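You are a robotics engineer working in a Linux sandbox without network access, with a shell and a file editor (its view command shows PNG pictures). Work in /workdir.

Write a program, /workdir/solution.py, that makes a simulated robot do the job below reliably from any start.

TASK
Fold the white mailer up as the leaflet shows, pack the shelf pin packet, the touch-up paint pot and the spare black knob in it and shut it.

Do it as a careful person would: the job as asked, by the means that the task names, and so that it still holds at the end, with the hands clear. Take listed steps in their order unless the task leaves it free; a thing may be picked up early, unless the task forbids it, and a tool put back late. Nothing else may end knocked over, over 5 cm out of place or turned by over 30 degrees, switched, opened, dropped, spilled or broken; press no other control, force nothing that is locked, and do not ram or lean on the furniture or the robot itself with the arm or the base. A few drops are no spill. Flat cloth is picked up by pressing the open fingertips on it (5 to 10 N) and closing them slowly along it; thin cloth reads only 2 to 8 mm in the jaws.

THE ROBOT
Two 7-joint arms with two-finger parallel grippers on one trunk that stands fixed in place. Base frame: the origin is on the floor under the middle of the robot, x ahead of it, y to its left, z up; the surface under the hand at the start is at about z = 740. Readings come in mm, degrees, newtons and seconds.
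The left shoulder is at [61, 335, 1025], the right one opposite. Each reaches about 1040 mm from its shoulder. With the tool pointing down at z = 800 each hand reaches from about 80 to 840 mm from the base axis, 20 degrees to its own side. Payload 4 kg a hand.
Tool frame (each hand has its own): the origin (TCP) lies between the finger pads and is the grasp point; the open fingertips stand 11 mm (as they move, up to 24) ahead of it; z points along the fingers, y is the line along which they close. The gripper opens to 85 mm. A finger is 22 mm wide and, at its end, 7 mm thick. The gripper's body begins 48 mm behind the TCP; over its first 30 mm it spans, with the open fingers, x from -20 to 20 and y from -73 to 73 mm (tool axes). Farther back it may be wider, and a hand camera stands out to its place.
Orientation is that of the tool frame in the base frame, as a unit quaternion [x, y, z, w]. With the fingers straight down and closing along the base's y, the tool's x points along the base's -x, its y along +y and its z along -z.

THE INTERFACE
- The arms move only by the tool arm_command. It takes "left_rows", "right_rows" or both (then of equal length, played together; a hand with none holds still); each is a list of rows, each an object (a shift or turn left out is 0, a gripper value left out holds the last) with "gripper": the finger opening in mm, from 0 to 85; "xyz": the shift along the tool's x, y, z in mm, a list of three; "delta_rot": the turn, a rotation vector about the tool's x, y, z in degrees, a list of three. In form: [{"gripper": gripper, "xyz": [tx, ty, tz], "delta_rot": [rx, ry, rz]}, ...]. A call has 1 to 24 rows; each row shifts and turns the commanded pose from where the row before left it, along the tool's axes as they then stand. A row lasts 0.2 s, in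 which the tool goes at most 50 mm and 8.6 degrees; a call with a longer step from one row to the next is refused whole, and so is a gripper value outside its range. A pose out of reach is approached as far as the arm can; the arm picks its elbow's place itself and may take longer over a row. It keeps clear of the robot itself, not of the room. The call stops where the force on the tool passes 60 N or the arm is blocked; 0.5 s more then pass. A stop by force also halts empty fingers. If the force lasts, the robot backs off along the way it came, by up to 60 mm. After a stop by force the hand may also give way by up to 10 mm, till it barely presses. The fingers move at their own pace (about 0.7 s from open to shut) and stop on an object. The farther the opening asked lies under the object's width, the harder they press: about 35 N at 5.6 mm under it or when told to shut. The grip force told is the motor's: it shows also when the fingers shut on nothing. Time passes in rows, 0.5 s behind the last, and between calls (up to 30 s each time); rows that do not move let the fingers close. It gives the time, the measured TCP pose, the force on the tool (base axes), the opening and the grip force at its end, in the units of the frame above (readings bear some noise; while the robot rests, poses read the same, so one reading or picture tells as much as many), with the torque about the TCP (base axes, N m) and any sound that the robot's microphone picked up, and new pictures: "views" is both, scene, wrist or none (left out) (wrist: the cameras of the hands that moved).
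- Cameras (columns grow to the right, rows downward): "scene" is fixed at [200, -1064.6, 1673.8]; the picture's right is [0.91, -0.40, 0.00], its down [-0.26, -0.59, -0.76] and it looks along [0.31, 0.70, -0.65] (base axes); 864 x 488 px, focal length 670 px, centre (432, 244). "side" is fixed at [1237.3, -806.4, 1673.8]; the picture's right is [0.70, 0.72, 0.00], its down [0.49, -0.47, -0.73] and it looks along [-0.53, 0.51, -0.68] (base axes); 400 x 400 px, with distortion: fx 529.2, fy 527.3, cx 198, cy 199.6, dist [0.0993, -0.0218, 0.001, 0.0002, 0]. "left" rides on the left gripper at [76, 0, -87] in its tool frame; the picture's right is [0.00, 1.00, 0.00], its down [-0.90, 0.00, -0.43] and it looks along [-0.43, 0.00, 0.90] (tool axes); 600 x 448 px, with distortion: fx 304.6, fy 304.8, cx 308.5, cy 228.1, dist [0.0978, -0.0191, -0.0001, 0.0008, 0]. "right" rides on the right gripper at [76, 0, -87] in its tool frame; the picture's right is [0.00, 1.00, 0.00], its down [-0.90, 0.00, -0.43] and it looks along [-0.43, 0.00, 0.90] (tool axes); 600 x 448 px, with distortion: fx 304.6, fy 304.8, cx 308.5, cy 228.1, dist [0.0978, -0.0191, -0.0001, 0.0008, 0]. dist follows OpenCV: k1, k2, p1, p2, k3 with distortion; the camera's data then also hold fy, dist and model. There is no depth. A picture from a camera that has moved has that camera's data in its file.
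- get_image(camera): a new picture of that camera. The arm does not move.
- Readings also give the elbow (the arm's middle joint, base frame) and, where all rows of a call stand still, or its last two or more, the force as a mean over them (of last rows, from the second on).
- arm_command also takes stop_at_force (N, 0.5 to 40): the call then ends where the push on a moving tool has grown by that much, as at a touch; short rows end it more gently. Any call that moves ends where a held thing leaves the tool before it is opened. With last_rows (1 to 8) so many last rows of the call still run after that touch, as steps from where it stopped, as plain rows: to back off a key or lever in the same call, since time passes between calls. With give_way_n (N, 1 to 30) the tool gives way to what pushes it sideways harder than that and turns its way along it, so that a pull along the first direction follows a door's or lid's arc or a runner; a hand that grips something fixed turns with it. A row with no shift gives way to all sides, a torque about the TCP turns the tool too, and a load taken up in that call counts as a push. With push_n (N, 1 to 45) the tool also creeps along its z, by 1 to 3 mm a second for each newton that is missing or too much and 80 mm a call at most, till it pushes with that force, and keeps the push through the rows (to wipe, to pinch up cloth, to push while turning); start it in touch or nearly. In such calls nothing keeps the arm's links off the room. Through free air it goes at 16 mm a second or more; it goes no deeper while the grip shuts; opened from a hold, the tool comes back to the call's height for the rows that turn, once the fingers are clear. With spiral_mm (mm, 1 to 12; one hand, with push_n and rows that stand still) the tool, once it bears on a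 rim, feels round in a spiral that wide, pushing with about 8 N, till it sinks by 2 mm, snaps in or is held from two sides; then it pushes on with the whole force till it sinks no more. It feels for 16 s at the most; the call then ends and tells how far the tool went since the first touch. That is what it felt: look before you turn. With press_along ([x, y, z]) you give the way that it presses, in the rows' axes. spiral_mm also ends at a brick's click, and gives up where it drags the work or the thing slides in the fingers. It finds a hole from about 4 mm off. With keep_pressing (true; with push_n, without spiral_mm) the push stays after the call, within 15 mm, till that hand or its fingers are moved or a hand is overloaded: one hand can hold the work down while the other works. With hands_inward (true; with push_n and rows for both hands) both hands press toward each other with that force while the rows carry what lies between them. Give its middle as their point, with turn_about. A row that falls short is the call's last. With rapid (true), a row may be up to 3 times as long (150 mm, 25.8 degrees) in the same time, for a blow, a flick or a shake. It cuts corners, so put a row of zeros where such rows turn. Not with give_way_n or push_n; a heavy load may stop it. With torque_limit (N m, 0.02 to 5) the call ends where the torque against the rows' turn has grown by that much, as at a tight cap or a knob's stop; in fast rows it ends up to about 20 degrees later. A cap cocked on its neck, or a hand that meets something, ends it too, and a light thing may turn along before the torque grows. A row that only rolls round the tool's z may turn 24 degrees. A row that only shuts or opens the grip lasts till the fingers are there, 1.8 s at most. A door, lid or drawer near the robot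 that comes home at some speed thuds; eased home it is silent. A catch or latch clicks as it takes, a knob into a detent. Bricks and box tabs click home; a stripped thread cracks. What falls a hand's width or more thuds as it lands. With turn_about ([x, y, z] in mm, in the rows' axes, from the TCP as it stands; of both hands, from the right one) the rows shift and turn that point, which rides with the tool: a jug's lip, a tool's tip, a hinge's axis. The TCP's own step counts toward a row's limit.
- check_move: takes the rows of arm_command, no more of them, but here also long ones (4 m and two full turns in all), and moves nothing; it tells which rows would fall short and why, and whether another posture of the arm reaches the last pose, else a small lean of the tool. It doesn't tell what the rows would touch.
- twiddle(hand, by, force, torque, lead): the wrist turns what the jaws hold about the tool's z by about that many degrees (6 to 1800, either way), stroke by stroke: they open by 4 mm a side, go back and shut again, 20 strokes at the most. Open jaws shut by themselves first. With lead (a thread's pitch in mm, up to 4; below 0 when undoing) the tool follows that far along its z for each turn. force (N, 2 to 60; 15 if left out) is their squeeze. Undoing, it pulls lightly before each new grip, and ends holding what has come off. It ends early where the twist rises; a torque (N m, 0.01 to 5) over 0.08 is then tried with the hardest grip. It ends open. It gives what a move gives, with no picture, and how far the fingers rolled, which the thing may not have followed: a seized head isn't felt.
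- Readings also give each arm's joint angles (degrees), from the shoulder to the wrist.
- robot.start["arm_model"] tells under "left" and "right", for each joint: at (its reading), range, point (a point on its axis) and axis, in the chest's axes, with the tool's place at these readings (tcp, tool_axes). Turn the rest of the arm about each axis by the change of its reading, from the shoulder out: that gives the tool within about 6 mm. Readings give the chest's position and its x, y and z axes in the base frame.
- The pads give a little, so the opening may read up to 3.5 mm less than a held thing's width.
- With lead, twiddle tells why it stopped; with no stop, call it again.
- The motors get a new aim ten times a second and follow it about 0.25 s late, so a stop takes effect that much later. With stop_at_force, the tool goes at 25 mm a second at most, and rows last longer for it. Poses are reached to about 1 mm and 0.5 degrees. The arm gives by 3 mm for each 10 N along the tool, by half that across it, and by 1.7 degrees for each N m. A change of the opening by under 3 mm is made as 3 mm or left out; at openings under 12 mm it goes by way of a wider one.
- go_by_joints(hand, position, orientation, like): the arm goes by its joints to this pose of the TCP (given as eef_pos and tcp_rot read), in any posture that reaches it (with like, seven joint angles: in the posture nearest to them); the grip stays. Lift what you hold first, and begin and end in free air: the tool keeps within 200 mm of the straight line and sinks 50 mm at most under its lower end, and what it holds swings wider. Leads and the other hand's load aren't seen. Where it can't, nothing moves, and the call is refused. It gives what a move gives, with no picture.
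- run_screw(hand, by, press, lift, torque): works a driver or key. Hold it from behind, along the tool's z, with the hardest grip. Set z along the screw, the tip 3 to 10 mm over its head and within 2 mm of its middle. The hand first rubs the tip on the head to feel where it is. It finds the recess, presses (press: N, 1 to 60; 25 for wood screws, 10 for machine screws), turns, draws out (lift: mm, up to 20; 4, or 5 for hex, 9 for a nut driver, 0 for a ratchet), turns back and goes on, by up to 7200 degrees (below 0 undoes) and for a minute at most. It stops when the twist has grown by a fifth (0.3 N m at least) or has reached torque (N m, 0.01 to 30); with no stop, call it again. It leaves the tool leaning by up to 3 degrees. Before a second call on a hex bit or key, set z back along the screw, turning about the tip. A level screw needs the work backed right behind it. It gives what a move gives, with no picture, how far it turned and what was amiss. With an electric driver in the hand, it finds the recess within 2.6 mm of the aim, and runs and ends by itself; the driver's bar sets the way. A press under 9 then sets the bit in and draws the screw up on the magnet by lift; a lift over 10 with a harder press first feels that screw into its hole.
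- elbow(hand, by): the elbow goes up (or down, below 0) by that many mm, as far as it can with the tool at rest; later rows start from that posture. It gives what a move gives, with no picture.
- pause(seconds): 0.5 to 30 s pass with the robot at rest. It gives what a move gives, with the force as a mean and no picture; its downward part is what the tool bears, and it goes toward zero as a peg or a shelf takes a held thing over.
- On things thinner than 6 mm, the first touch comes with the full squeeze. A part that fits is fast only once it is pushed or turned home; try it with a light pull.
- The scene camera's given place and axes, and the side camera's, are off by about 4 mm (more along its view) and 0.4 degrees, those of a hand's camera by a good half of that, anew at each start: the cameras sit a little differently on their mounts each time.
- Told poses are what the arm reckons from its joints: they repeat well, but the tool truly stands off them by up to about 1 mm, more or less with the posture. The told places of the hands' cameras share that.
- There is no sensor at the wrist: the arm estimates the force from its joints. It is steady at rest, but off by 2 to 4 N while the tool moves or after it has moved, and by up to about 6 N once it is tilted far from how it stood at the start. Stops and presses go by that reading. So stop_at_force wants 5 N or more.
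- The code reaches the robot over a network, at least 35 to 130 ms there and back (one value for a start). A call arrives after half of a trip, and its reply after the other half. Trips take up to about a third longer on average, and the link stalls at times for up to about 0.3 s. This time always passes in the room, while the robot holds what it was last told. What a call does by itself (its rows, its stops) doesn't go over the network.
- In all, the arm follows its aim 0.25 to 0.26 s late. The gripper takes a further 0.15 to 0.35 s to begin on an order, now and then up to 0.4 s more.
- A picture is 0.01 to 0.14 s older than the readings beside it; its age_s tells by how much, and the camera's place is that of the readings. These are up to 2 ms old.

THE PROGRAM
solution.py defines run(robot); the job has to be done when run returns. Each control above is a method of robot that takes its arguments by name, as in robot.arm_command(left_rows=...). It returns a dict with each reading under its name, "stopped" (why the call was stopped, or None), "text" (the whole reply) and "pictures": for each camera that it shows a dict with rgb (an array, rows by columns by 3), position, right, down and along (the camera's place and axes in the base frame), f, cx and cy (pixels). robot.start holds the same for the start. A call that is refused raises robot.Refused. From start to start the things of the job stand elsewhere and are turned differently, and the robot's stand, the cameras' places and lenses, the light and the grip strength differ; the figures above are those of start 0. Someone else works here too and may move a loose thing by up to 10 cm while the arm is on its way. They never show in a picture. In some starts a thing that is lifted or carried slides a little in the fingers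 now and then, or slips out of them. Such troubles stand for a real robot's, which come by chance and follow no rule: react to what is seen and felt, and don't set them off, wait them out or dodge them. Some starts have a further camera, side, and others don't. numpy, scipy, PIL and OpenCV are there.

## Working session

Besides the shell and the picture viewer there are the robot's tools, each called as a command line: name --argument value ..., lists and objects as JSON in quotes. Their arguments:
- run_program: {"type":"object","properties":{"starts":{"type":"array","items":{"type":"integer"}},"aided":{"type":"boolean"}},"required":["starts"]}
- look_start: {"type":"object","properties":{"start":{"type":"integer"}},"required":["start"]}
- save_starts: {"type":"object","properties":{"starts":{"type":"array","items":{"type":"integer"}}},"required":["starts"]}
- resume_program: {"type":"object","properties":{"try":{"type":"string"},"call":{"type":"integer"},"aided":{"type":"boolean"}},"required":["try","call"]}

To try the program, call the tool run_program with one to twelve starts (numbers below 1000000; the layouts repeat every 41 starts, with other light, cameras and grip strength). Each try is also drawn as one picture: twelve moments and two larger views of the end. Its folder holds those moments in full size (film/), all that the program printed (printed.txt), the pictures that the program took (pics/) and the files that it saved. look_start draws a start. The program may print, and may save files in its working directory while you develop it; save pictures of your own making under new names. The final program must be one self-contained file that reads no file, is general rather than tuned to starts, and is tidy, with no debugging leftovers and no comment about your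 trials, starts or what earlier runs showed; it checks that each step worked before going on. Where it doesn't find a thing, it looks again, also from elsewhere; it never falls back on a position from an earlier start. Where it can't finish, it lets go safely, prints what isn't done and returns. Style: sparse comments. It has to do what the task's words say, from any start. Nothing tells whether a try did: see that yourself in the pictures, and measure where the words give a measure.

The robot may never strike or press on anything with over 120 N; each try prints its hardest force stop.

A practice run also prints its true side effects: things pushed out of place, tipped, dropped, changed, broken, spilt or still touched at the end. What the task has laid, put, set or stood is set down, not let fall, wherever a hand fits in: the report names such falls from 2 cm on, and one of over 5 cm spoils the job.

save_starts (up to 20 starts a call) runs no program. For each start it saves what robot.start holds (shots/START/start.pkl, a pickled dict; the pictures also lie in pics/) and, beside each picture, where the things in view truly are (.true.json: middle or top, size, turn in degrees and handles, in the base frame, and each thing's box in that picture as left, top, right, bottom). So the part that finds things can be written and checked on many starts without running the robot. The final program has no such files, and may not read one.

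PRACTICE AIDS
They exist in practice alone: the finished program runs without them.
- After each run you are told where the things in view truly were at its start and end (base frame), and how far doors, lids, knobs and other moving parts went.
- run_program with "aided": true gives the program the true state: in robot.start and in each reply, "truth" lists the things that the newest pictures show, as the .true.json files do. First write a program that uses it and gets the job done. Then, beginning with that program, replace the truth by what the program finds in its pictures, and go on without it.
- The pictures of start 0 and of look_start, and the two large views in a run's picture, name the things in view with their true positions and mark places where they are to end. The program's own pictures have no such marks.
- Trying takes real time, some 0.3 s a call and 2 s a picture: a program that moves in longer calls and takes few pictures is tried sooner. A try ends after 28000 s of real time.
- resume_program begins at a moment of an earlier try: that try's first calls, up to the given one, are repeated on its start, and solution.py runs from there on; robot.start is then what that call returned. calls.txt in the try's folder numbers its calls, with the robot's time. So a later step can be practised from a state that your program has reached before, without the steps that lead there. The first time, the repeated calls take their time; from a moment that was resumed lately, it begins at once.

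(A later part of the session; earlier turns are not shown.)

View /workdir/tmp/m.png

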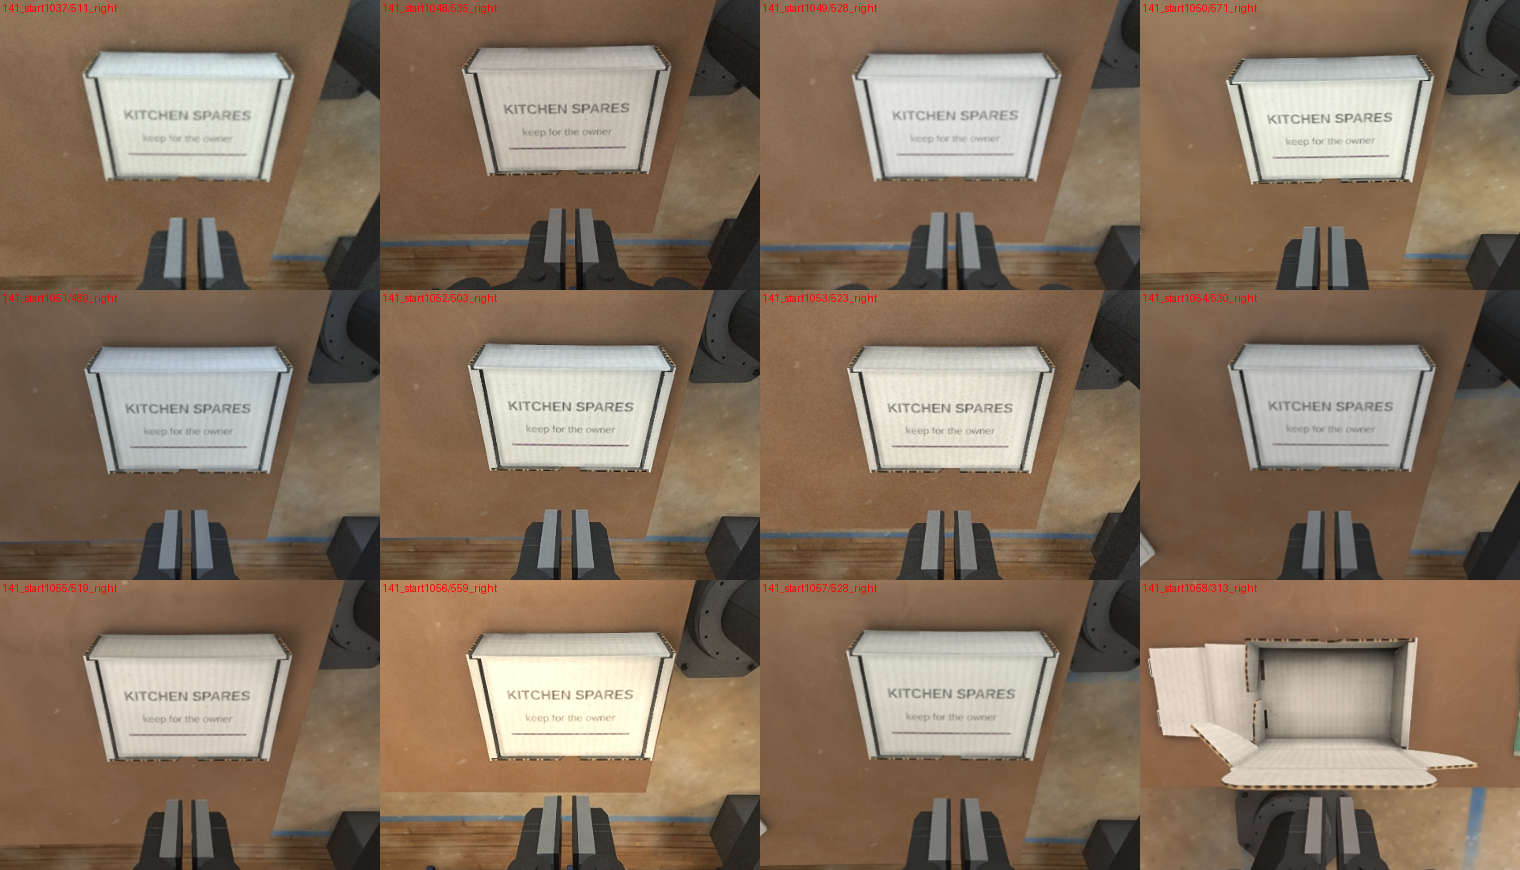

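```bash
cd /workdir; cat src/a_geom.py src/b_arms.py src/c_view.py
```

```text
"""Folds a flat roll-end mailer with two hands, packs three things in it and shuts it, by the hand cameras alone."""
import math
import re
from collections import namedtuple
from contextlib import suppress
from functools import partial

import cv2
import numpy as np
from scipy import ndimage, optimize
from scipy.spatial.transform import Rotation

HANDS = ('left', 'right')
EX, EY, UP = np.eye(3)
TABLE = 740


class Failed(Exception):
    pass


class OutOfReach(Failed):
    pass


def vec(*a):
    return np.array(a, float)


def sind(a):
    return np.sin(np.radians(a))


def cosd(a):
    return np.cos(np.radians(a))


def wrap(a):
    return (a + 180) % 360 - 180


def turn(axis, degrees):
    return Rotation.from_rotvec(np.radians(degrees) * np.asarray(axis, float)).as_matrix()


def heading(a):
    return vec(cosd(a), sind(a), 0)


def bearing_of(way):
    return math.degrees(math.atan2(way[1], way[0]))


def aim(camera, toward=0, lean=0):
    """Hand attitude: the bearing of its camera, and a lean of its body toward a bearing."""
    return vec(camera, -lean * sind(toward), lean * cosd(toward))


def matrix(att):
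    upright = np.column_stack([heading(att[0]), heading(att[0] - 90), -UP])
    return turn([att[1], att[2], 0], 1) @ upright


def attitude(R):
    axis = np.cross(UP, -R[:, 2])
    size = np.linalg.norm(axis)
    tilt = axis / max(size, 1e-9) * math.degrees(math.atan2(size, -R[2, 2]))
    x = turn(tilt, -1) @ R[:, 0]
    return vec(bearing_of(x), tilt[0], tilt[1])


def turned(att, *turns):
    R = matrix(att)
    for axis, degrees in turns:
        R = turn(axis, degrees) @ R
    return attitude(R)


TCP = vec(0, 0, 0)
TIP = vec(0, 0, 24)
WRIST = vec(0, 0, -310)


class Spot:
    """A point of the hand (tool frame) at a place, with an attitude and an opening."""

    def __init__(self, at, att, point=TIP, grip=None):
        self.at, self.att = np.asarray(at, float), np.asarray(att, float)
        self.point, self.grip = np.asarray(point, float), grip

    def moved(self, by, grip=None):
        return Spot(self.at + by, self.att, self.point, self.grip if grip is None else grip)

    def place_of(self, point):
        return self.at + (point - self.point) @ matrix(self.att).T


class Frame:
    """An upright frame on the table."""

    def __init__(self, x, y, z, yaw):
        self.origin, self.yaw = vec(x, y, z), yaw
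        self.axes = turn(UP, yaw)

    def out(self, p):
        return np.asarray(p, float) @ self.axes.T + self.origin

    def into(self, p):
        return (np.asarray(p, float) - self.origin) @ self.axes

    def spot(self, at, att, point=TIP, grip=None):
        tilt = self.axes[:2, :2] @ att[1:]
        return Spot(self.out(at), vec(att[0] + self.yaw, *tilt), point, grip)


SIDE = {'left': 1, 'right': -1}
OTHER = {'left': 'right', 'right': 'left'}
SHOULDER = {hand: vec(61, 335 * side, 1025) for hand, side in SIDE.items()}
REACH = 700
SHUT = 4


def sole(att):
    """How far the lowest corner of the shut fingertips lies under their middle."""
    R = matrix(att)
    return 11 * abs(R[2, 0]) + 9.5 * abs(R[2, 1])


def fingertip(opening):
    """How far the fingertips stand ahead of the TCP."""
    return math.sqrt(57.5 ** 2 - (opening / 2 - 5.7) ** 2) - 33


def stretch(hand, spot):
    """From the shoulder to the wrist."""
    return spot.place_of(WRIST) - SHOULDER[hand]


def reachable(hand, spot):
    """A spot in free air, drawn toward the shoulder as far as the arm needs."""
    arm = stretch(hand, spot)
    excess = 1 - math.sqrt(max(REACH ** 2 - arm[2] ** 2, 0)) / max(np.hypot(*arm[:2]), 1)
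    return spot.moved(-max(excess, 0) * vec(*arm[:2], 0))


def unwound(hand, att):
    """The same attitude with its roll inside the range of that wrist."""
    least = 135 * SIDE[hand]
    return vec((att[0] - least) % 360 + least, att[1], att[2])


class Arms:
    """Turns spots into rows and keeps track of what each hand was told."""

    def __init__(self, robot):
        self.robot, self.now, self.clicks = robot, robot.start, 0
        self.pos, self.att = {}, {}
        for hand in HANDS:
            self.adopt(hand)

    def measured(self, hand):
        return np.array(self.now[hand + '_eef_pos']), Rotation.from_quat(self.now[hand + '_tcp_rot']).as_matrix()

    def adopt(self, hand):
        self.pos[hand], R = self.measured(hand)
        self.att[hand] = unwound(hand, attitude(R))

    def told(self, hand, point=TIP):
        return self.pos[hand] + matrix(self.att[hand]) @ point

    def where(self, hand, point=TIP):
        p, R = self.measured(hand)
        return p + R @ point

    def force(self, hand):
        return np.array(self.now[hand + '_force'])

    def width(self, hand):
        return self.now[hand + '_gripper_width']

    def twisted(self, hand):
        """Passing near a straight wrist or an upright shoulder can leave the arm wound half round."""
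        return max(abs(angle) for angle in self.now[hand + '_joint angles'][0:5:2]) > 115

    def shifted(self, hand, by, grip=None):
        return Spot(self.pos[hand] + by, self.att[hand], TCP, grip)

    def path(self, hand, spots, step, swing):
        p, att, poses = self.pos[hand], self.att[hand], []
        for s in spots:
            a0, a1, p0 = att, unwound(hand, s.att), p + matrix(att) @ s.point
            angle = abs(a1[0] - a0[0]) + np.linalg.norm(a1[1:] - a0[1:])
            way = np.linalg.norm(s.at - p0) + np.radians(angle) * np.linalg.norm(s.point)
            n = max(1, math.ceil(way / step - 1e-6), math.ceil(angle / swing - 1e-6))
            for t in np.arange(1, n + 1) / n:
                att = a0 + t * (a1 - a0)
                p = p0 + t * (s.at - p0) - matrix(att) @ s.point
                poses.append((p, att, s.grip))
        return poses

    def rows(self, hand, poses):
        p, R, rows = self.pos[hand], matrix(self.att[hand]), []
        for q, att, grip in poses:
            Q = matrix(att)
            rows.append({'xyz': (R.T @ (q - p)).tolist(),
                         'delta_rot': np.degrees(Rotation.from_matrix(R.T @ Q).as_rotvec()).tolist()})
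            if grip is not None:
                rows[-1]['gripper'] = float(grip)
            p, R = q, Q
        return rows

    def move(self, ways, step=40, swing=8, carrying=False, **options):
        """ways: spots by hand. Returns True where a touch that was asked for ended the move."""
        paths = {h: self.path(h, spots, step, swing) for h, spots in ways.items()}
        for _ in range(30):
            if not any(paths.values()):
                return False
            n = min(24, max(map(len, paths.values())))
            parts = {h: (p + p[-1:] * n)[:n] for h, p in paths.items() if p}
            before = {h: (self.pos[h], self.att[h], None) for h in HANDS}
            self.note(self.robot.arm_command(**{h + '_rows': self.rows(h, p) for h, p in parts.items()}, **options))
            text = self.now['text']
            if self.now['stopped']:
                for h in HANDS:
                    self.adopt(h)
                row = re.search(r'stopped in row (\d+).*left the tool', text)
                if not row and 'stop_at_force' in options:
                    return True
                if not row or carrying:
                    raise Failed(self.now['stopped'])
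                # Card that was only being pushed counted as held: go on, with the other hand's press restored.
                for h in HANDS:
                    rest = paths[h][min(int(row[1]), len(paths[h])) - 1:] if paths.get(h) else [before[h]]
                    paths[h] = self.rejoin(h, rest)
                continue
            for h, part in parts.items():
                self.pos[h], self.att[h] = part[-1][:2]
                paths[h] = paths[h][n:]
                if f'{h} hand out of reach' in text:
                    self.adopt(h)
                    if np.linalg.norm(self.pos[h] - part[-1][0]) > 15:
                        raise OutOfReach(f'out of reach of the {h} hand')
                    paths[h] = paths[h] and self.rejoin(h, paths[h])
        raise Failed('a move did not end')

    def rejoin(self, hand, poses):
        p, att, grip = poses[0]
        return self.path(hand, [Spot(p, att, TCP, grip)], 6, 4) + poses[1:]

    def note(self, reply):
        self.now = reply
        self.clicks += sum(sounds.count('click') for sounds in re.findall(r'heard: (.*)', reply['text']))

    def wait(self, seconds):
        self.note(self.robot.pause(seconds=seconds))

    def press(self, hand, force):
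        self.note(self.robot.arm_command(**{hand + '_rows': [{'xyz': [0, 0, 0]}] * 8}, push_n=force))
        self.back_off(hand)

    def back_off(self, *hands):
        """After a press by force the aim lies at an unknown depth, so the hands rise and are read anew."""
        self.move({hand: [self.shifted(hand, 36 * UP)] for hand in hands}, step=6)
        for hand in hands:
            self.adopt(hand)


CAMERA = vec(76, 0, -87)
BROWN = vec(0.61, 0.47, 0.37)
OWN_HAND = np.array([(264, 246), (350, 246), (370, 317), (430, 319), (600, 422), (600, 448), (0, 448), (0, 424),
                     (183, 319), (246, 317)])


class View:
    """A wrist picture, with its colours scaled so that the table is always the same brown."""

    def __init__(self, hand, picture, arms, error, table):
        self.hand, self.error = hand, error
        self.position = np.array(picture['position'], float)
        self.axes = np.column_stack([picture[k] for k in ('right', 'down', 'along')]).astype(float)
        self.focal = vec(picture['f'], picture.get('fy', picture['f']))
        self.centre = vec(picture['cx'], picture['cy'])
        self.dist = np.array(picture.get('dist', [0] * 5), float)
        rgb = cv2.GaussianBlur(picture['rgb'].astype(np.float32), (0, 0), 0.7)
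        self.seen = self.unhidden(rgb.shape[:2], arms)
        self.rgb = rgb * (BROWN / self.table_colour(rgb)).astype(np.float32)
        self.rate(table)

    def rate(self, table):
        """white is 1 on card and 0 on the table, in shade too. card is 1 for yes, -1 for no and 0 for unknown."""
        r, g, b = np.moveaxis(np.log(self.rgb + 0.02), -1, 0)
        self.white = np.clip(1 - 2.1 * abs(r - b) - 4 * np.maximum(abs(g - 0.48 * r - 0.52 * b) - 0.05, 0), 0, 1)
        lit = np.clip(self.rgb.max(2) / 0.08 - 2, 0, 1)
        self.plain, cluttered = self.seen, 0
        if table:
            ground = self.ground()
            # The cloth's hem and checks would pass for card.
            self.white = np.where(table.at(table.cloth, ground) < 12, ndimage.grey_opening(self.white, 9), self.white)
            cluttered = table.at(table.standing, ground) < 26
            self.plain = self.seen * (table.at(table.inside, ground) > 6) * ~cluttered
        card = np.clip((self.white - np.where(self.plain, 0.38, 0.62)) / 0.15, -1, 1)
        self.card = np.minimum(card, lit * (1 - cluttered)) * self.seen

    def ground(self):
        """Where each pixel's ray meets the plane of the table."""
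        pixels = np.indices(self.seen.shape)[::-1].reshape(2, -1).T
        flat = cv2.undistortPoints(((pixels - self.centre) / self.focal)[:, None], np.eye(3), self.dist)[:, 0]
        rays = np.column_stack([flat, np.ones(len(flat))]) @ self.axes.T
        ends = self.position + rays * (TABLE - self.position[2]) / np.minimum(rays[:, 2:], -0.01)
        return ends.reshape(*self.seen.shape, 3)

    def table_colour(self, rgb):
        pixels = rgb[:320, 100:-100][self.seen[:320, 100:-100] > 0]
        r, g, b = pixels.T
        brown = pixels[(r > 1.18 * g) & (g > 1.12 * b) & (b > 0.4 * r) & (r > 50)]
        if len(brown) < 500:
            return BROWN * max(np.percentile(rgb, 97), 1)
        redness = brown[:, 0] / brown[:, 1]
        return np.median(brown[redness > np.percentile(redness, 85) - 0.08], 0)

    def unhidden(self, size, arms):
        mask = np.ones(size, np.uint8)
        apart = np.sign(OWN_HAND[:, :1] - 304) * (1.2, 0) * max(arms.width(self.hand) - SHUT, 0)
        cv2.fillPoly(mask, [(OWN_HAND + apart).astype(np.int32)], 0)
        other = OTHER[self.hand]
        joints = [arms.where(other, vec(x, 0, z)) for x, z in ((0, 15), (0, -45), (25, -130), (0, -310))]
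        joints.append(arms.now[other + '_elbow'])
        steps = np.linspace(0, 4, 50)
        balls = np.column_stack([np.interp(steps, range(5), c) for c in np.array(joints).T])
        depths = (balls - self.position) @ self.axes[:, 2]
        for uv, depth, radius in zip(self.project(balls), depths, np.interp(steps, range(5), [25, 80, 95, 65, 70])):
            if depth > radius:
                cv2.circle(mask, tuple(int(c) for c in uv), int(self.focal[0] * radius / depth), 0, -1)
        return mask

    def project(self, points, error=None):
        error = self.error[self.hand] if error is None else error
        local = ((np.asarray(points, float) - self.position) @ self.axes - error[:3]) @ turn(error[3:], 1)
        x, y = np.moveaxis(local[..., :2] / np.maximum(local[..., 2:], 1), -1, 0)
        k1, k2, p1, p2, k3 = self.dist
        r2 = np.minimum(x * x + y * y, 2.5)
        k = 1 + r2 * (k1 + r2 * (k2 + r2 * k3))
        x, y = np.clip(x, -3, 3), np.clip(y, -3, 3)
        bent = [x * k + 2 * p1 * x * y + p2 * (r2 + 2 * x * x), y * k + p1 * (r2 + 2 * y * y) + 2 * p2 * x * y]
        return self.centre + self.focal * np.stack(bent, -1)

    def read(self, image, uv):
        uv = np.asarray(uv, np.float32)
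        shaped = uv if uv.ndim == 3 else uv[None]
        out = cv2.remap(image.astype(np.float32), shaped[..., 0], shaped[..., 1], cv2.INTER_LINEAR)
        return out if uv.ndim == 3 else out[0]

    def cover(self, solids):
        """The pixels that these convex solids hide."""
        mask, pixels = np.zeros_like(self.seen), np.round(self.project(np.vstack(solids)) * 16).astype(np.int32)
        for corners in np.split(pixels, np.cumsum([len(solid) for solid in solids[:-1]], dtype=int)):
            cv2.fillConvexPoly(mask, cv2.convexHull(corners), 1, shift=4)
        return mask

    def edges(self, uv, normals, reach):
        """For each point, how far along its normal the white falls most steeply, and by how much."""
        steps = np.arange(-reach - 2, reach + 2.1, 0.5)
        line = uv[:, None] + normals[:, None] * steps[:, None]
        profile = self.read(self.white, line)
        fall = profile[:, :-4] - profile[:, 4:]
        steps, row = steps[2:-2], np.arange(len(uv))
        best = np.argmax((fall * (1 - 0.4 * (steps / reach) ** 2))[:, 2:-2], 1) + 2
        near = best[:, None] + np.arange(-2, 3)
        weight = np.maximum(fall[row[:, None], near] - 0.5 * fall[row, best][:, None], 1e-9)
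        clear = self.read(self.seen, line).min(1) > 0.99
        return (steps[near] * weight).sum(1) / weight.sum(1), fall[row, best] * clear
```

```bash
cd /workdir; cat src/d_mailer.py src/g_bench.py
```

```text
def whole(*half):
    return list(half) + [(-x, y) for x, y in half[::-1]]


def die_cut():
    """Each panel of the flat mailer: its parent, a point of its crease, the way it points from there, its outline."""
    cut = {'base': (None, (0, 0), (0, 1), whole((88.3, -56.5), (88.3, 56.5))),
           'front': ('base', (0, -56.5), (0, -1), whole((85, -115), (85, -56.5))),
           'back': ('base', (0, 56.5), (0, 1), whole((85, 56.5), (85, 115))),
           'lid': ('back', (0, 115.6), (0, 1), whole((77, 115), (77, 225.2))),
           'tuck': ('lid', (0, 225.2), (0, 1), whole((73, 225.2), (73, 256), (70, 267), (62, 275), (51, 278)))}
    for side in (1, -1):
        def add(name, parent, crease, *outline):
            cut[name] = (parent, (side * crease, 0), (side, 0), [(side * x, y) for x, y in outline])

        add(('outer', side), 'base', 88.3, (88.3, -57.5), (147.4, -57.5), (147.4, 57.5), (88.3, 57.5))
        add(('top', side), ('outer', side), 147.4, (147.4, -53.5), (154.1, -53.5), (154.1, 53.5), (147.4, 53.5))
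        add(('inner', side), ('top', side), 154.1, (154.1, -53), (211, -50.5), (211, 50.5), (154.1, 53))
        add(('wing', side), 'lid', 77, (77, 116), (92, 121), (104, 131), (116, 146), (127, 164), (127, 201), (77, 218))
        for end, wall in ((-1, 'front'), (1, 'back')):
            add(('ear', side, end), wall, 85,
                *[(x, end * y) for x, y in ((85, 59), (137, 59), (137, 97), (112, 111), (85, 112.5))])
    return {name: (parent, vec(*crease, 1.5), np.cross(vec(*way, 0), UP), np.array([(x, y, 1.5) for x, y in outline]))
            for name, (parent, crease, way, outline) in cut.items()}


PANELS = die_cut()
SIDE_WALL = ('outer', 'top', 'inner')
EARS = {hand: [('ear', side, -1), ('ear', side, 1)] for hand, side in SIDE.items()}
GLARE = 0.9


def rim(corners, spacing=6):
    """Points along an outline, clear of its corners, with the outline's direction at each."""
    points, ways = [], []
    for a, b in zip(corners, np.roll(corners, -1, 0)):
        length = np.linalg.norm(b - a)
        n = int(length / spacing)
        points += [a + (b - a) * (k + 1) / (n + 1) for k in range(n)]
        ways += [(b - a) / length] * n
    return np.array(points), np.array(ways)


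RIMS = {name: rim(panel[3]) for name, panel in PANELS.items()}


def panel_poses(frame, folds):
    poses = {None: (frame.axes, frame.origin)}
    for name, (parent, crease, axis, _) in PANELS.items():
        R, t = poses[parent]
        if folds.get(name):
            bend = turn(axis, folds[name])
            R, t = R @ bend, t + R @ (crease - bend @ crease)
        poses[name] = R, t
    return poses


def slabs(frame, folds):
    poses = panel_poses(frame, folds)
    return [np.vstack([panel[3] + 1.5 * UP, panel[3] - 1.5 * UP]) @ poses[name][0].T + poses[name][1]
            for name, panel in PANELS.items()]


def faces(view, frame, folds):
    """The side of each panel that is turned to the camera. Only that is white; the cut edges are brown."""
    poses, out = panel_poses(frame, folds), {}
    for name, panel in PANELS.items():
        R, t = poses[name]
        up = 1.5 * UP * np.sign((view.position - t - R @ panel[3][0]) @ R[:, 2])
        out[name] = (panel[3] + up) @ R.T + t, up, R, t
    return out


def shape(view, frame, folds):
    return view.cover([face[0] for face in faces(view, frame, folds).values()])


def silhouette(view, frame, folds):
    """Points of the card that bound its picture: by panel, with their pixels and outward normals."""
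    cover, points, pixels, normals = shape(view, frame, folds), {}, [], []
    for name, (_, up, R, t) in faces(view, frame, folds).items():
        middle, ways = RIMS[name]
        centre = view.project((middle + up) @ R.T + t)
        along = view.project((middle + up + ways) @ R.T + t) - centre
        normal = along[:, ::-1] * (1, -1) / np.linalg.norm(along, axis=1, keepdims=True)
        ahead, behind = (view.read(cover, centre + d * normal) for d in (2, -3))
        normal *= np.where(ahead > behind, -1, 1)[:, None]
        outside, inside, beyond = (view.read(cover, centre + d * normal) for d in (2, -3, 5))
        # An upright outer face is lit by the table, and takes on its colour.
        dim = up[2] < 0 and (R @ up)[2] < 0.7
        keep = (inside > 0.95) & (outside + beyond < 0.05) & (np.linalg.norm(along, axis=1) > 0.25) & (not dim)
        points[name] = (middle + up)[keep]
        pixels.append(centre[keep])
        normals.append(normal[keep])
    return points, np.vstack(pixels), np.vstack(normals)


def fit_mailer(views, frame, folds, loose=(), calibrate=False):
    """Fits the outline to edges in the views. Returns the frame, the folds and the share of the outline met."""
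    error = views[0].error
    hands = sorted({view.hand for view in views})
    prior = [vec(*frame.origin[:2], frame.yaw), [folds[name] for name in loose], np.full(len(hands), GLARE)]
    spread = [(50, 50, 20), [4] * len(loose), [0.3] * len(hands)]
    if calibrate:
        prior.append(np.zeros(6 * len(hands)))
        spread.append((1.5, 1.5, 2, 0.2, 0.2, 0.2) * len(hands))
    cuts, prior, spread = np.cumsum([len(p) for p in prior[:3]]), np.concatenate(prior), np.concatenate(spread)

    def unpack(p):
        place, angles, glare, errors = np.split(p, cuts)
        errors = dict(zip(hands, errors.reshape(-1, 6))) if calibrate else error
        angles = {**folds, **dict(zip(loose, angles))}
        return Frame(*place[:2], TABLE, place[2]), angles, dict(zip(hands, glare)), errors

    def misses(p, marks):
        place, angles, glare, errors = unpack(p)
        poses, out = panel_poses(place, angles), []
        for view, points, pixels, normals, good in marks:
            world = np.vstack([q @ poses[name][0].T + poses[name][1] for name, q in points.items()])
            out.append((((view.project(world, errors[view.hand]) - pixels) * normals).sum(1) + glare[view.hand])[good])
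        return np.concatenate(out)

    def softened(p, marks, scale):
        miss = misses(p, marks)
        return np.concatenate([np.sign(miss) * scale * np.sqrt(np.log1p((miss / scale) ** 2)), (p - prior) / spread])

    p = prior
    for reach in (9, 6, 4, 3):
        place, angles, _, errors = unpack(p)
        error.update(errors)
        marks, total = [], 0
        for view in views:
            points, pixels, normals = silhouette(view, place, angles)
            if len(pixels):
                shift, fall = view.edges(pixels, normals, reach)
                plain = view.read(view.plain, pixels + 5 * normals) > 0.99
                marks.append((view, points, pixels + shift[:, None] * normals, normals, plain & (fall > 0.15)))
                total += np.count_nonzero(plain)
        if sum(mark[4].sum() for mark in marks) < 25:
            return frame, folds, 0
        p = optimize.least_squares(softened, p, x_scale=np.minimum(spread, 2), args=(marks, reach / 4), max_nfev=10).x
    place, angles, _, errors = unpack(p)
    error.update(errors)
    return place, angles, np.count_nonzero(abs(misses(p, marks)) < 2) / total


def search_mailer(views, folds, around, radius, yaws):
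    """The frame near a place where the low parts of the mailer match the views best."""
    cell, half = 4, 110
    steps = np.arange(-half - radius // cell, half + radius // cell + 1) * cell
    x, y = np.meshgrid(steps, steps)
    table = np.stack([x, y, 0 * x], -1) + around
    maps = [view.read(view.card, view.project(table)) for view in views]
    best = (-np.inf, None)
    for yaw in yaws:
        solids, score = slabs(Frame(*around, yaw), folds), 0
        for view, seen in zip(views, maps):
            low, high = np.zeros((2, 2 * half + 1, 2 * half + 1), np.uint8)
            for corners in solids:
                rays = corners - view.position
                cast = view.position + rays * ((around[2] - view.position[2]) / rays[:, 2:]) - around
                outline = cv2.convexHull(np.round(cast[:, :2] / cell + half).astype(np.int32))
                cv2.fillConvexPoly(low if corners[:, 2].max() < TABLE + 80 else high, outline, 1)
            ring = (cv2.dilate(low, np.ones((9, 9), np.uint8)) * (1 - low)
                    * (1 - cv2.dilate(high, np.ones((7, 7), np.uint8))))
            weights = low / low.sum() - ring / max(ring.sum(), 1)
            score = score + cv2.matchTemplate(seen, weights.astype(np.float32), cv2.TM_CCORR)
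        _, top, _, (i, j) = cv2.minMaxLoc(score)
        if top > best[0]:
            best = (top, Frame(*table[j + half, i + half], yaw))
    return best[1]


def gauge(views, frame, folds, names, angles):
    """The folds with these panels at the angle that matches the views best; where that cannot be seen, unchanged."""
    def score(trial):
        change = abs(trial[names[0]] - folds[names[0]])
        return sum((view.card * shape(view, frame, trial)).sum() for view in views) - 2 * change

    return max([folds] + [{**folds, **dict.fromkeys(names, angle)} for angle in angles], key=score)


def locate_mailer(views, frame, folds, doubtful, radius, swing):
    """The mailer's frame near the one given, its folds, and the share of its outline that the views bear out."""
    locked = [side for side in (1, -1) if folds['inner', side] == 90]
    fixed = [('ear', side, end) for side in locked for end in (1, -1)] + ['front', 'back'] * (len(locked) == 2)
    lean = [] if folds['back'] < 45 else ['lid'] if locked else ['back']
    loose = [name for name in folds if name in lean or folds[name] and name not in fixed and name[0] not in SIDE_WALL]

    def refine(place):
        seen = folds
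        for name in lean:
            seen = gauge(views, place, seen, [name], folds[name] + np.arange(-15, 16, 3))
        for names in doubtful:
            seen = gauge(views, place, seen, names, range(-20 if names[0][0] == 'ear' else 0, 91, 5))
        return fit_mailer(views, place, seen, loose)

    fits, seen = [refine(frame)], folds
    for _ in range(3):
        last = frame
        fits.append(refine(search_mailer(views, seen, frame.origin, radius, frame.yaw + np.arange(-swing, swing + 1, 4))))
        (frame, seen, _), radius, swing = fits[-1], 24, 8
        if np.linalg.norm(frame.origin - last.origin) < 5:
            break
    return max(fits, key=lambda fit: fit[2])


PARK = {'left': vec(510, 400, 1080), 'right': vec(510, -520, 1080)}
POSTURE = [-19, 16, -45, 86, 11, 82, -26]
# Two rounds of looks over the table: the hand, where it looks, and its camera's bearing.
ROUNDS = ([('right', 650, -330, -15), ('right', 560, -200, 85), ('left', 560, -40, -100), ('left', 680, 40, 0)],
          [('left', 480, 150, 20), ('left', 760, 170, -20), ('right', 480, -250, 30), ('right', 760, -150, 20)])


class Bench:
    """What is known of the table, and the moves that find it out."""

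    def __init__(self, robot):
        self.robot, self.arms = robot, Arms(robot)
        self.error = {hand: np.zeros(6) for hand in HANDS}
        self.box, self.table, self.things, self.packed = None, None, {}, set()
        self.folds, self.tabs = dict.fromkeys(PANELS, 0), {1: 0, -1: 0}

    def go(self, hand, *spots, **options):
        return self.arms.move({hand: list(spots)}, **options)

    def ease(self, hand, *spots, step=5, swing=8, force=22):
        """A move that should meet no more than the spring of the card."""
        if self.go(hand, *spots, step=step, swing=swing, stop_at_force=force):
            raise Failed('the card is caught')

    def lift(self, hand, by=50):
        self.go(hand, self.arms.shifted(hand, UP * 15), step=5)
        self.go(hand, reachable(hand, self.arms.shifted(hand, UP * by)))

    def mailer(self):
        return slabs(self.box, self.folds)

    def travel(self, ways, again=True):
        """Each hand goes to its spot over the top of everything; an arm that winds up on the way starts afresh."""
        self.settle(*filter(self.arms.twisted, ways))
        clear = max([TABLE + 50] + [slab[:, 2].max() for slab in self.mailer()]) + 45 if self.box else TABLE + 280
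        routes = {}
        for hand, spot in ways.items():
            start, end = self.arms.told(hand), spot.place_of(TIP)
            over = [Spot([*start[:2], max(start[2], clear)], self.arms.att[hand]),
                    Spot([*end[:2], max(end[2], clear)], spot.att, grip=spot.grip)]
            routes[hand] = [reachable(hand, s) for s in over] + [spot]
        try:
            self.arms.move(routes)
            awry = list(filter(self.arms.twisted, ways))
        except OutOfReach:
            if not again:
                raise
            awry = list(ways)
        if awry and again:
            self.settle(*awry)
            self.travel(ways, False)

    def settle(self, *hands):
        """The arms rise and take the elbow-up posture from which each step starts."""
        hands = [hand for hand in hands if np.linalg.norm(self.arms.pos[hand] - PARK[hand]) > 5]
        rise = {hand: TABLE + 320 - self.arms.pos[hand][2] for hand in hands}
        with suppress(OutOfReach):
            self.arms.move({hand: [reachable(hand, self.arms.shifted(hand, UP * rise[hand]))]
                            for hand in hands if rise[hand] > 20})
        waiting = sorted(hands, reverse=True) * 2
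        while waiting:
            hand = waiting.pop(0)
            try:
                self.arms.note(self.robot.go_by_joints(hand=hand, position=PARK[hand].tolist(),
                                                       orientation=[1, 0, 0, 0], like=POSTURE))
                waiting = [h for h in waiting if h != hand]
            except self.robot.Refused:
                with suppress(OutOfReach):
                    self.go(hand, Spot(PARK[hand], self.arms.att[hand], TCP))
            self.arms.adopt(hand)

    def view(self, hand):
        self.arms.wait(0.5)
        return View(hand, self.robot.get_image(camera=hand)['pictures'][hand], self.arms, self.error, self.table)

    def look(self, hand, target, eye, bearings=range(0, 360, 30)):
        """A picture of the target from this far off it, at the bearing that neither cramps nor stretches the arm."""
        def pose(bearing):
            sight = matrix(aim(bearing)) @ vec(-sind(10), 0, cosd(10))
            axis = np.cross(eye, sight) / np.linalg.norm(eye)
            return Spot(target + eye, turned(aim(bearing), (axis, math.degrees(1))), CAMERA, SHUT)

        spot = min(map(pose, bearings), key=lambda s: abs(np.hypot(*stretch(hand, s)[:2]) - 490))
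        self.travel({hand: reachable(hand, spot)})
        return self.view(hand)

    def look_round(self, looks):
        views = []
        for hand, x, y, bearing in looks:
            self.settle(OTHER[hand])
            views.append(self.look(hand, vec(x, y, TABLE), 450 * UP - 80 * heading(bearing), [bearing]))
        return views

    def survey(self):
        """Finds the flat mailer and the things, and trues the hand cameras on the mailer's outline."""
        views = []
        for looks in ROUNDS:
            views += self.look_round(looks)
            box = search_mailer(views, {}, vec(560, -150, TABLE), 300, range(0, 360, 4))
            box, _, share = fit_mailer(views, box, {}, calibrate=True)
            if share > 0.7:
                self.box = box
                self.table = Table(views, self.mailer())
                self.things = find_things(views, list(RESTS), self.mailer(), self.table)
                if len(self.things) == len(RESTS):
                    return
        if not self.box:
            raise Failed('the mailer was not found')

    def read_mailer(self, views, doubtful, radius=120, swing=40, least=0.65):
        """Updates the mailer's place and its doubtful folds. Returns whether the views bear them out."""
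        box, folds, share = locate_mailer(views, self.box, self.folds, doubtful, radius, swing)
        if share > least:
            self.box = box
            self.table.follow_cloth(views[0], self.mailer())
            self.folds.update({name: min(folds[name], 92) for names in doubtful for name in names})
        return share > least

    def aside(self, hand):
        return Spot([490, self.box.origin[1] + 400 * SIDE[hand], TABLE + 280], aim(0, 90 * SIDE[hand], 10), grip=SHUT)

    def glance(self, hand, x=0, y=-15, height=400, at=None):
        """A picture of the mailer from over this point of it."""
        target = self.box.out([*(at or (x, y)), 0])
        return self.look(hand, target, self.box.out([x, y, height]) - target, [self.box.yaw - 90, self.box.yaw + 90])

    def inspect(self, hand, *doubtful, y=-15, also=None):
        """Finds the mailer anew, from other sides too where one look is not enough. Returns the view from over it."""
        if np.linalg.norm((self.arms.pos[OTHER[hand]] - self.box.origin)[:2]) < 380:
            self.travel({OTHER[hand]: self.aside(OTHER[hand])})
        for _ in range(3):
            expected = self.box
            views = [self.glance(hand, 0, y)] + [self.glance(hand, *eye, at=(0, 0)) for eye in also or []]
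            if not self.read_mailer(views, doubtful):
                views += [self.glance(hand, x, y, 470) for x, y in ((-110, -40), (110, 40))]
                if not self.read_mailer(views, doubtful, 240, 88, 0.45):
                    raise Failed('the mailer was not found again')
            if np.linalg.norm(self.box.origin - expected.origin) < 40:
                break
        return views[0]
```

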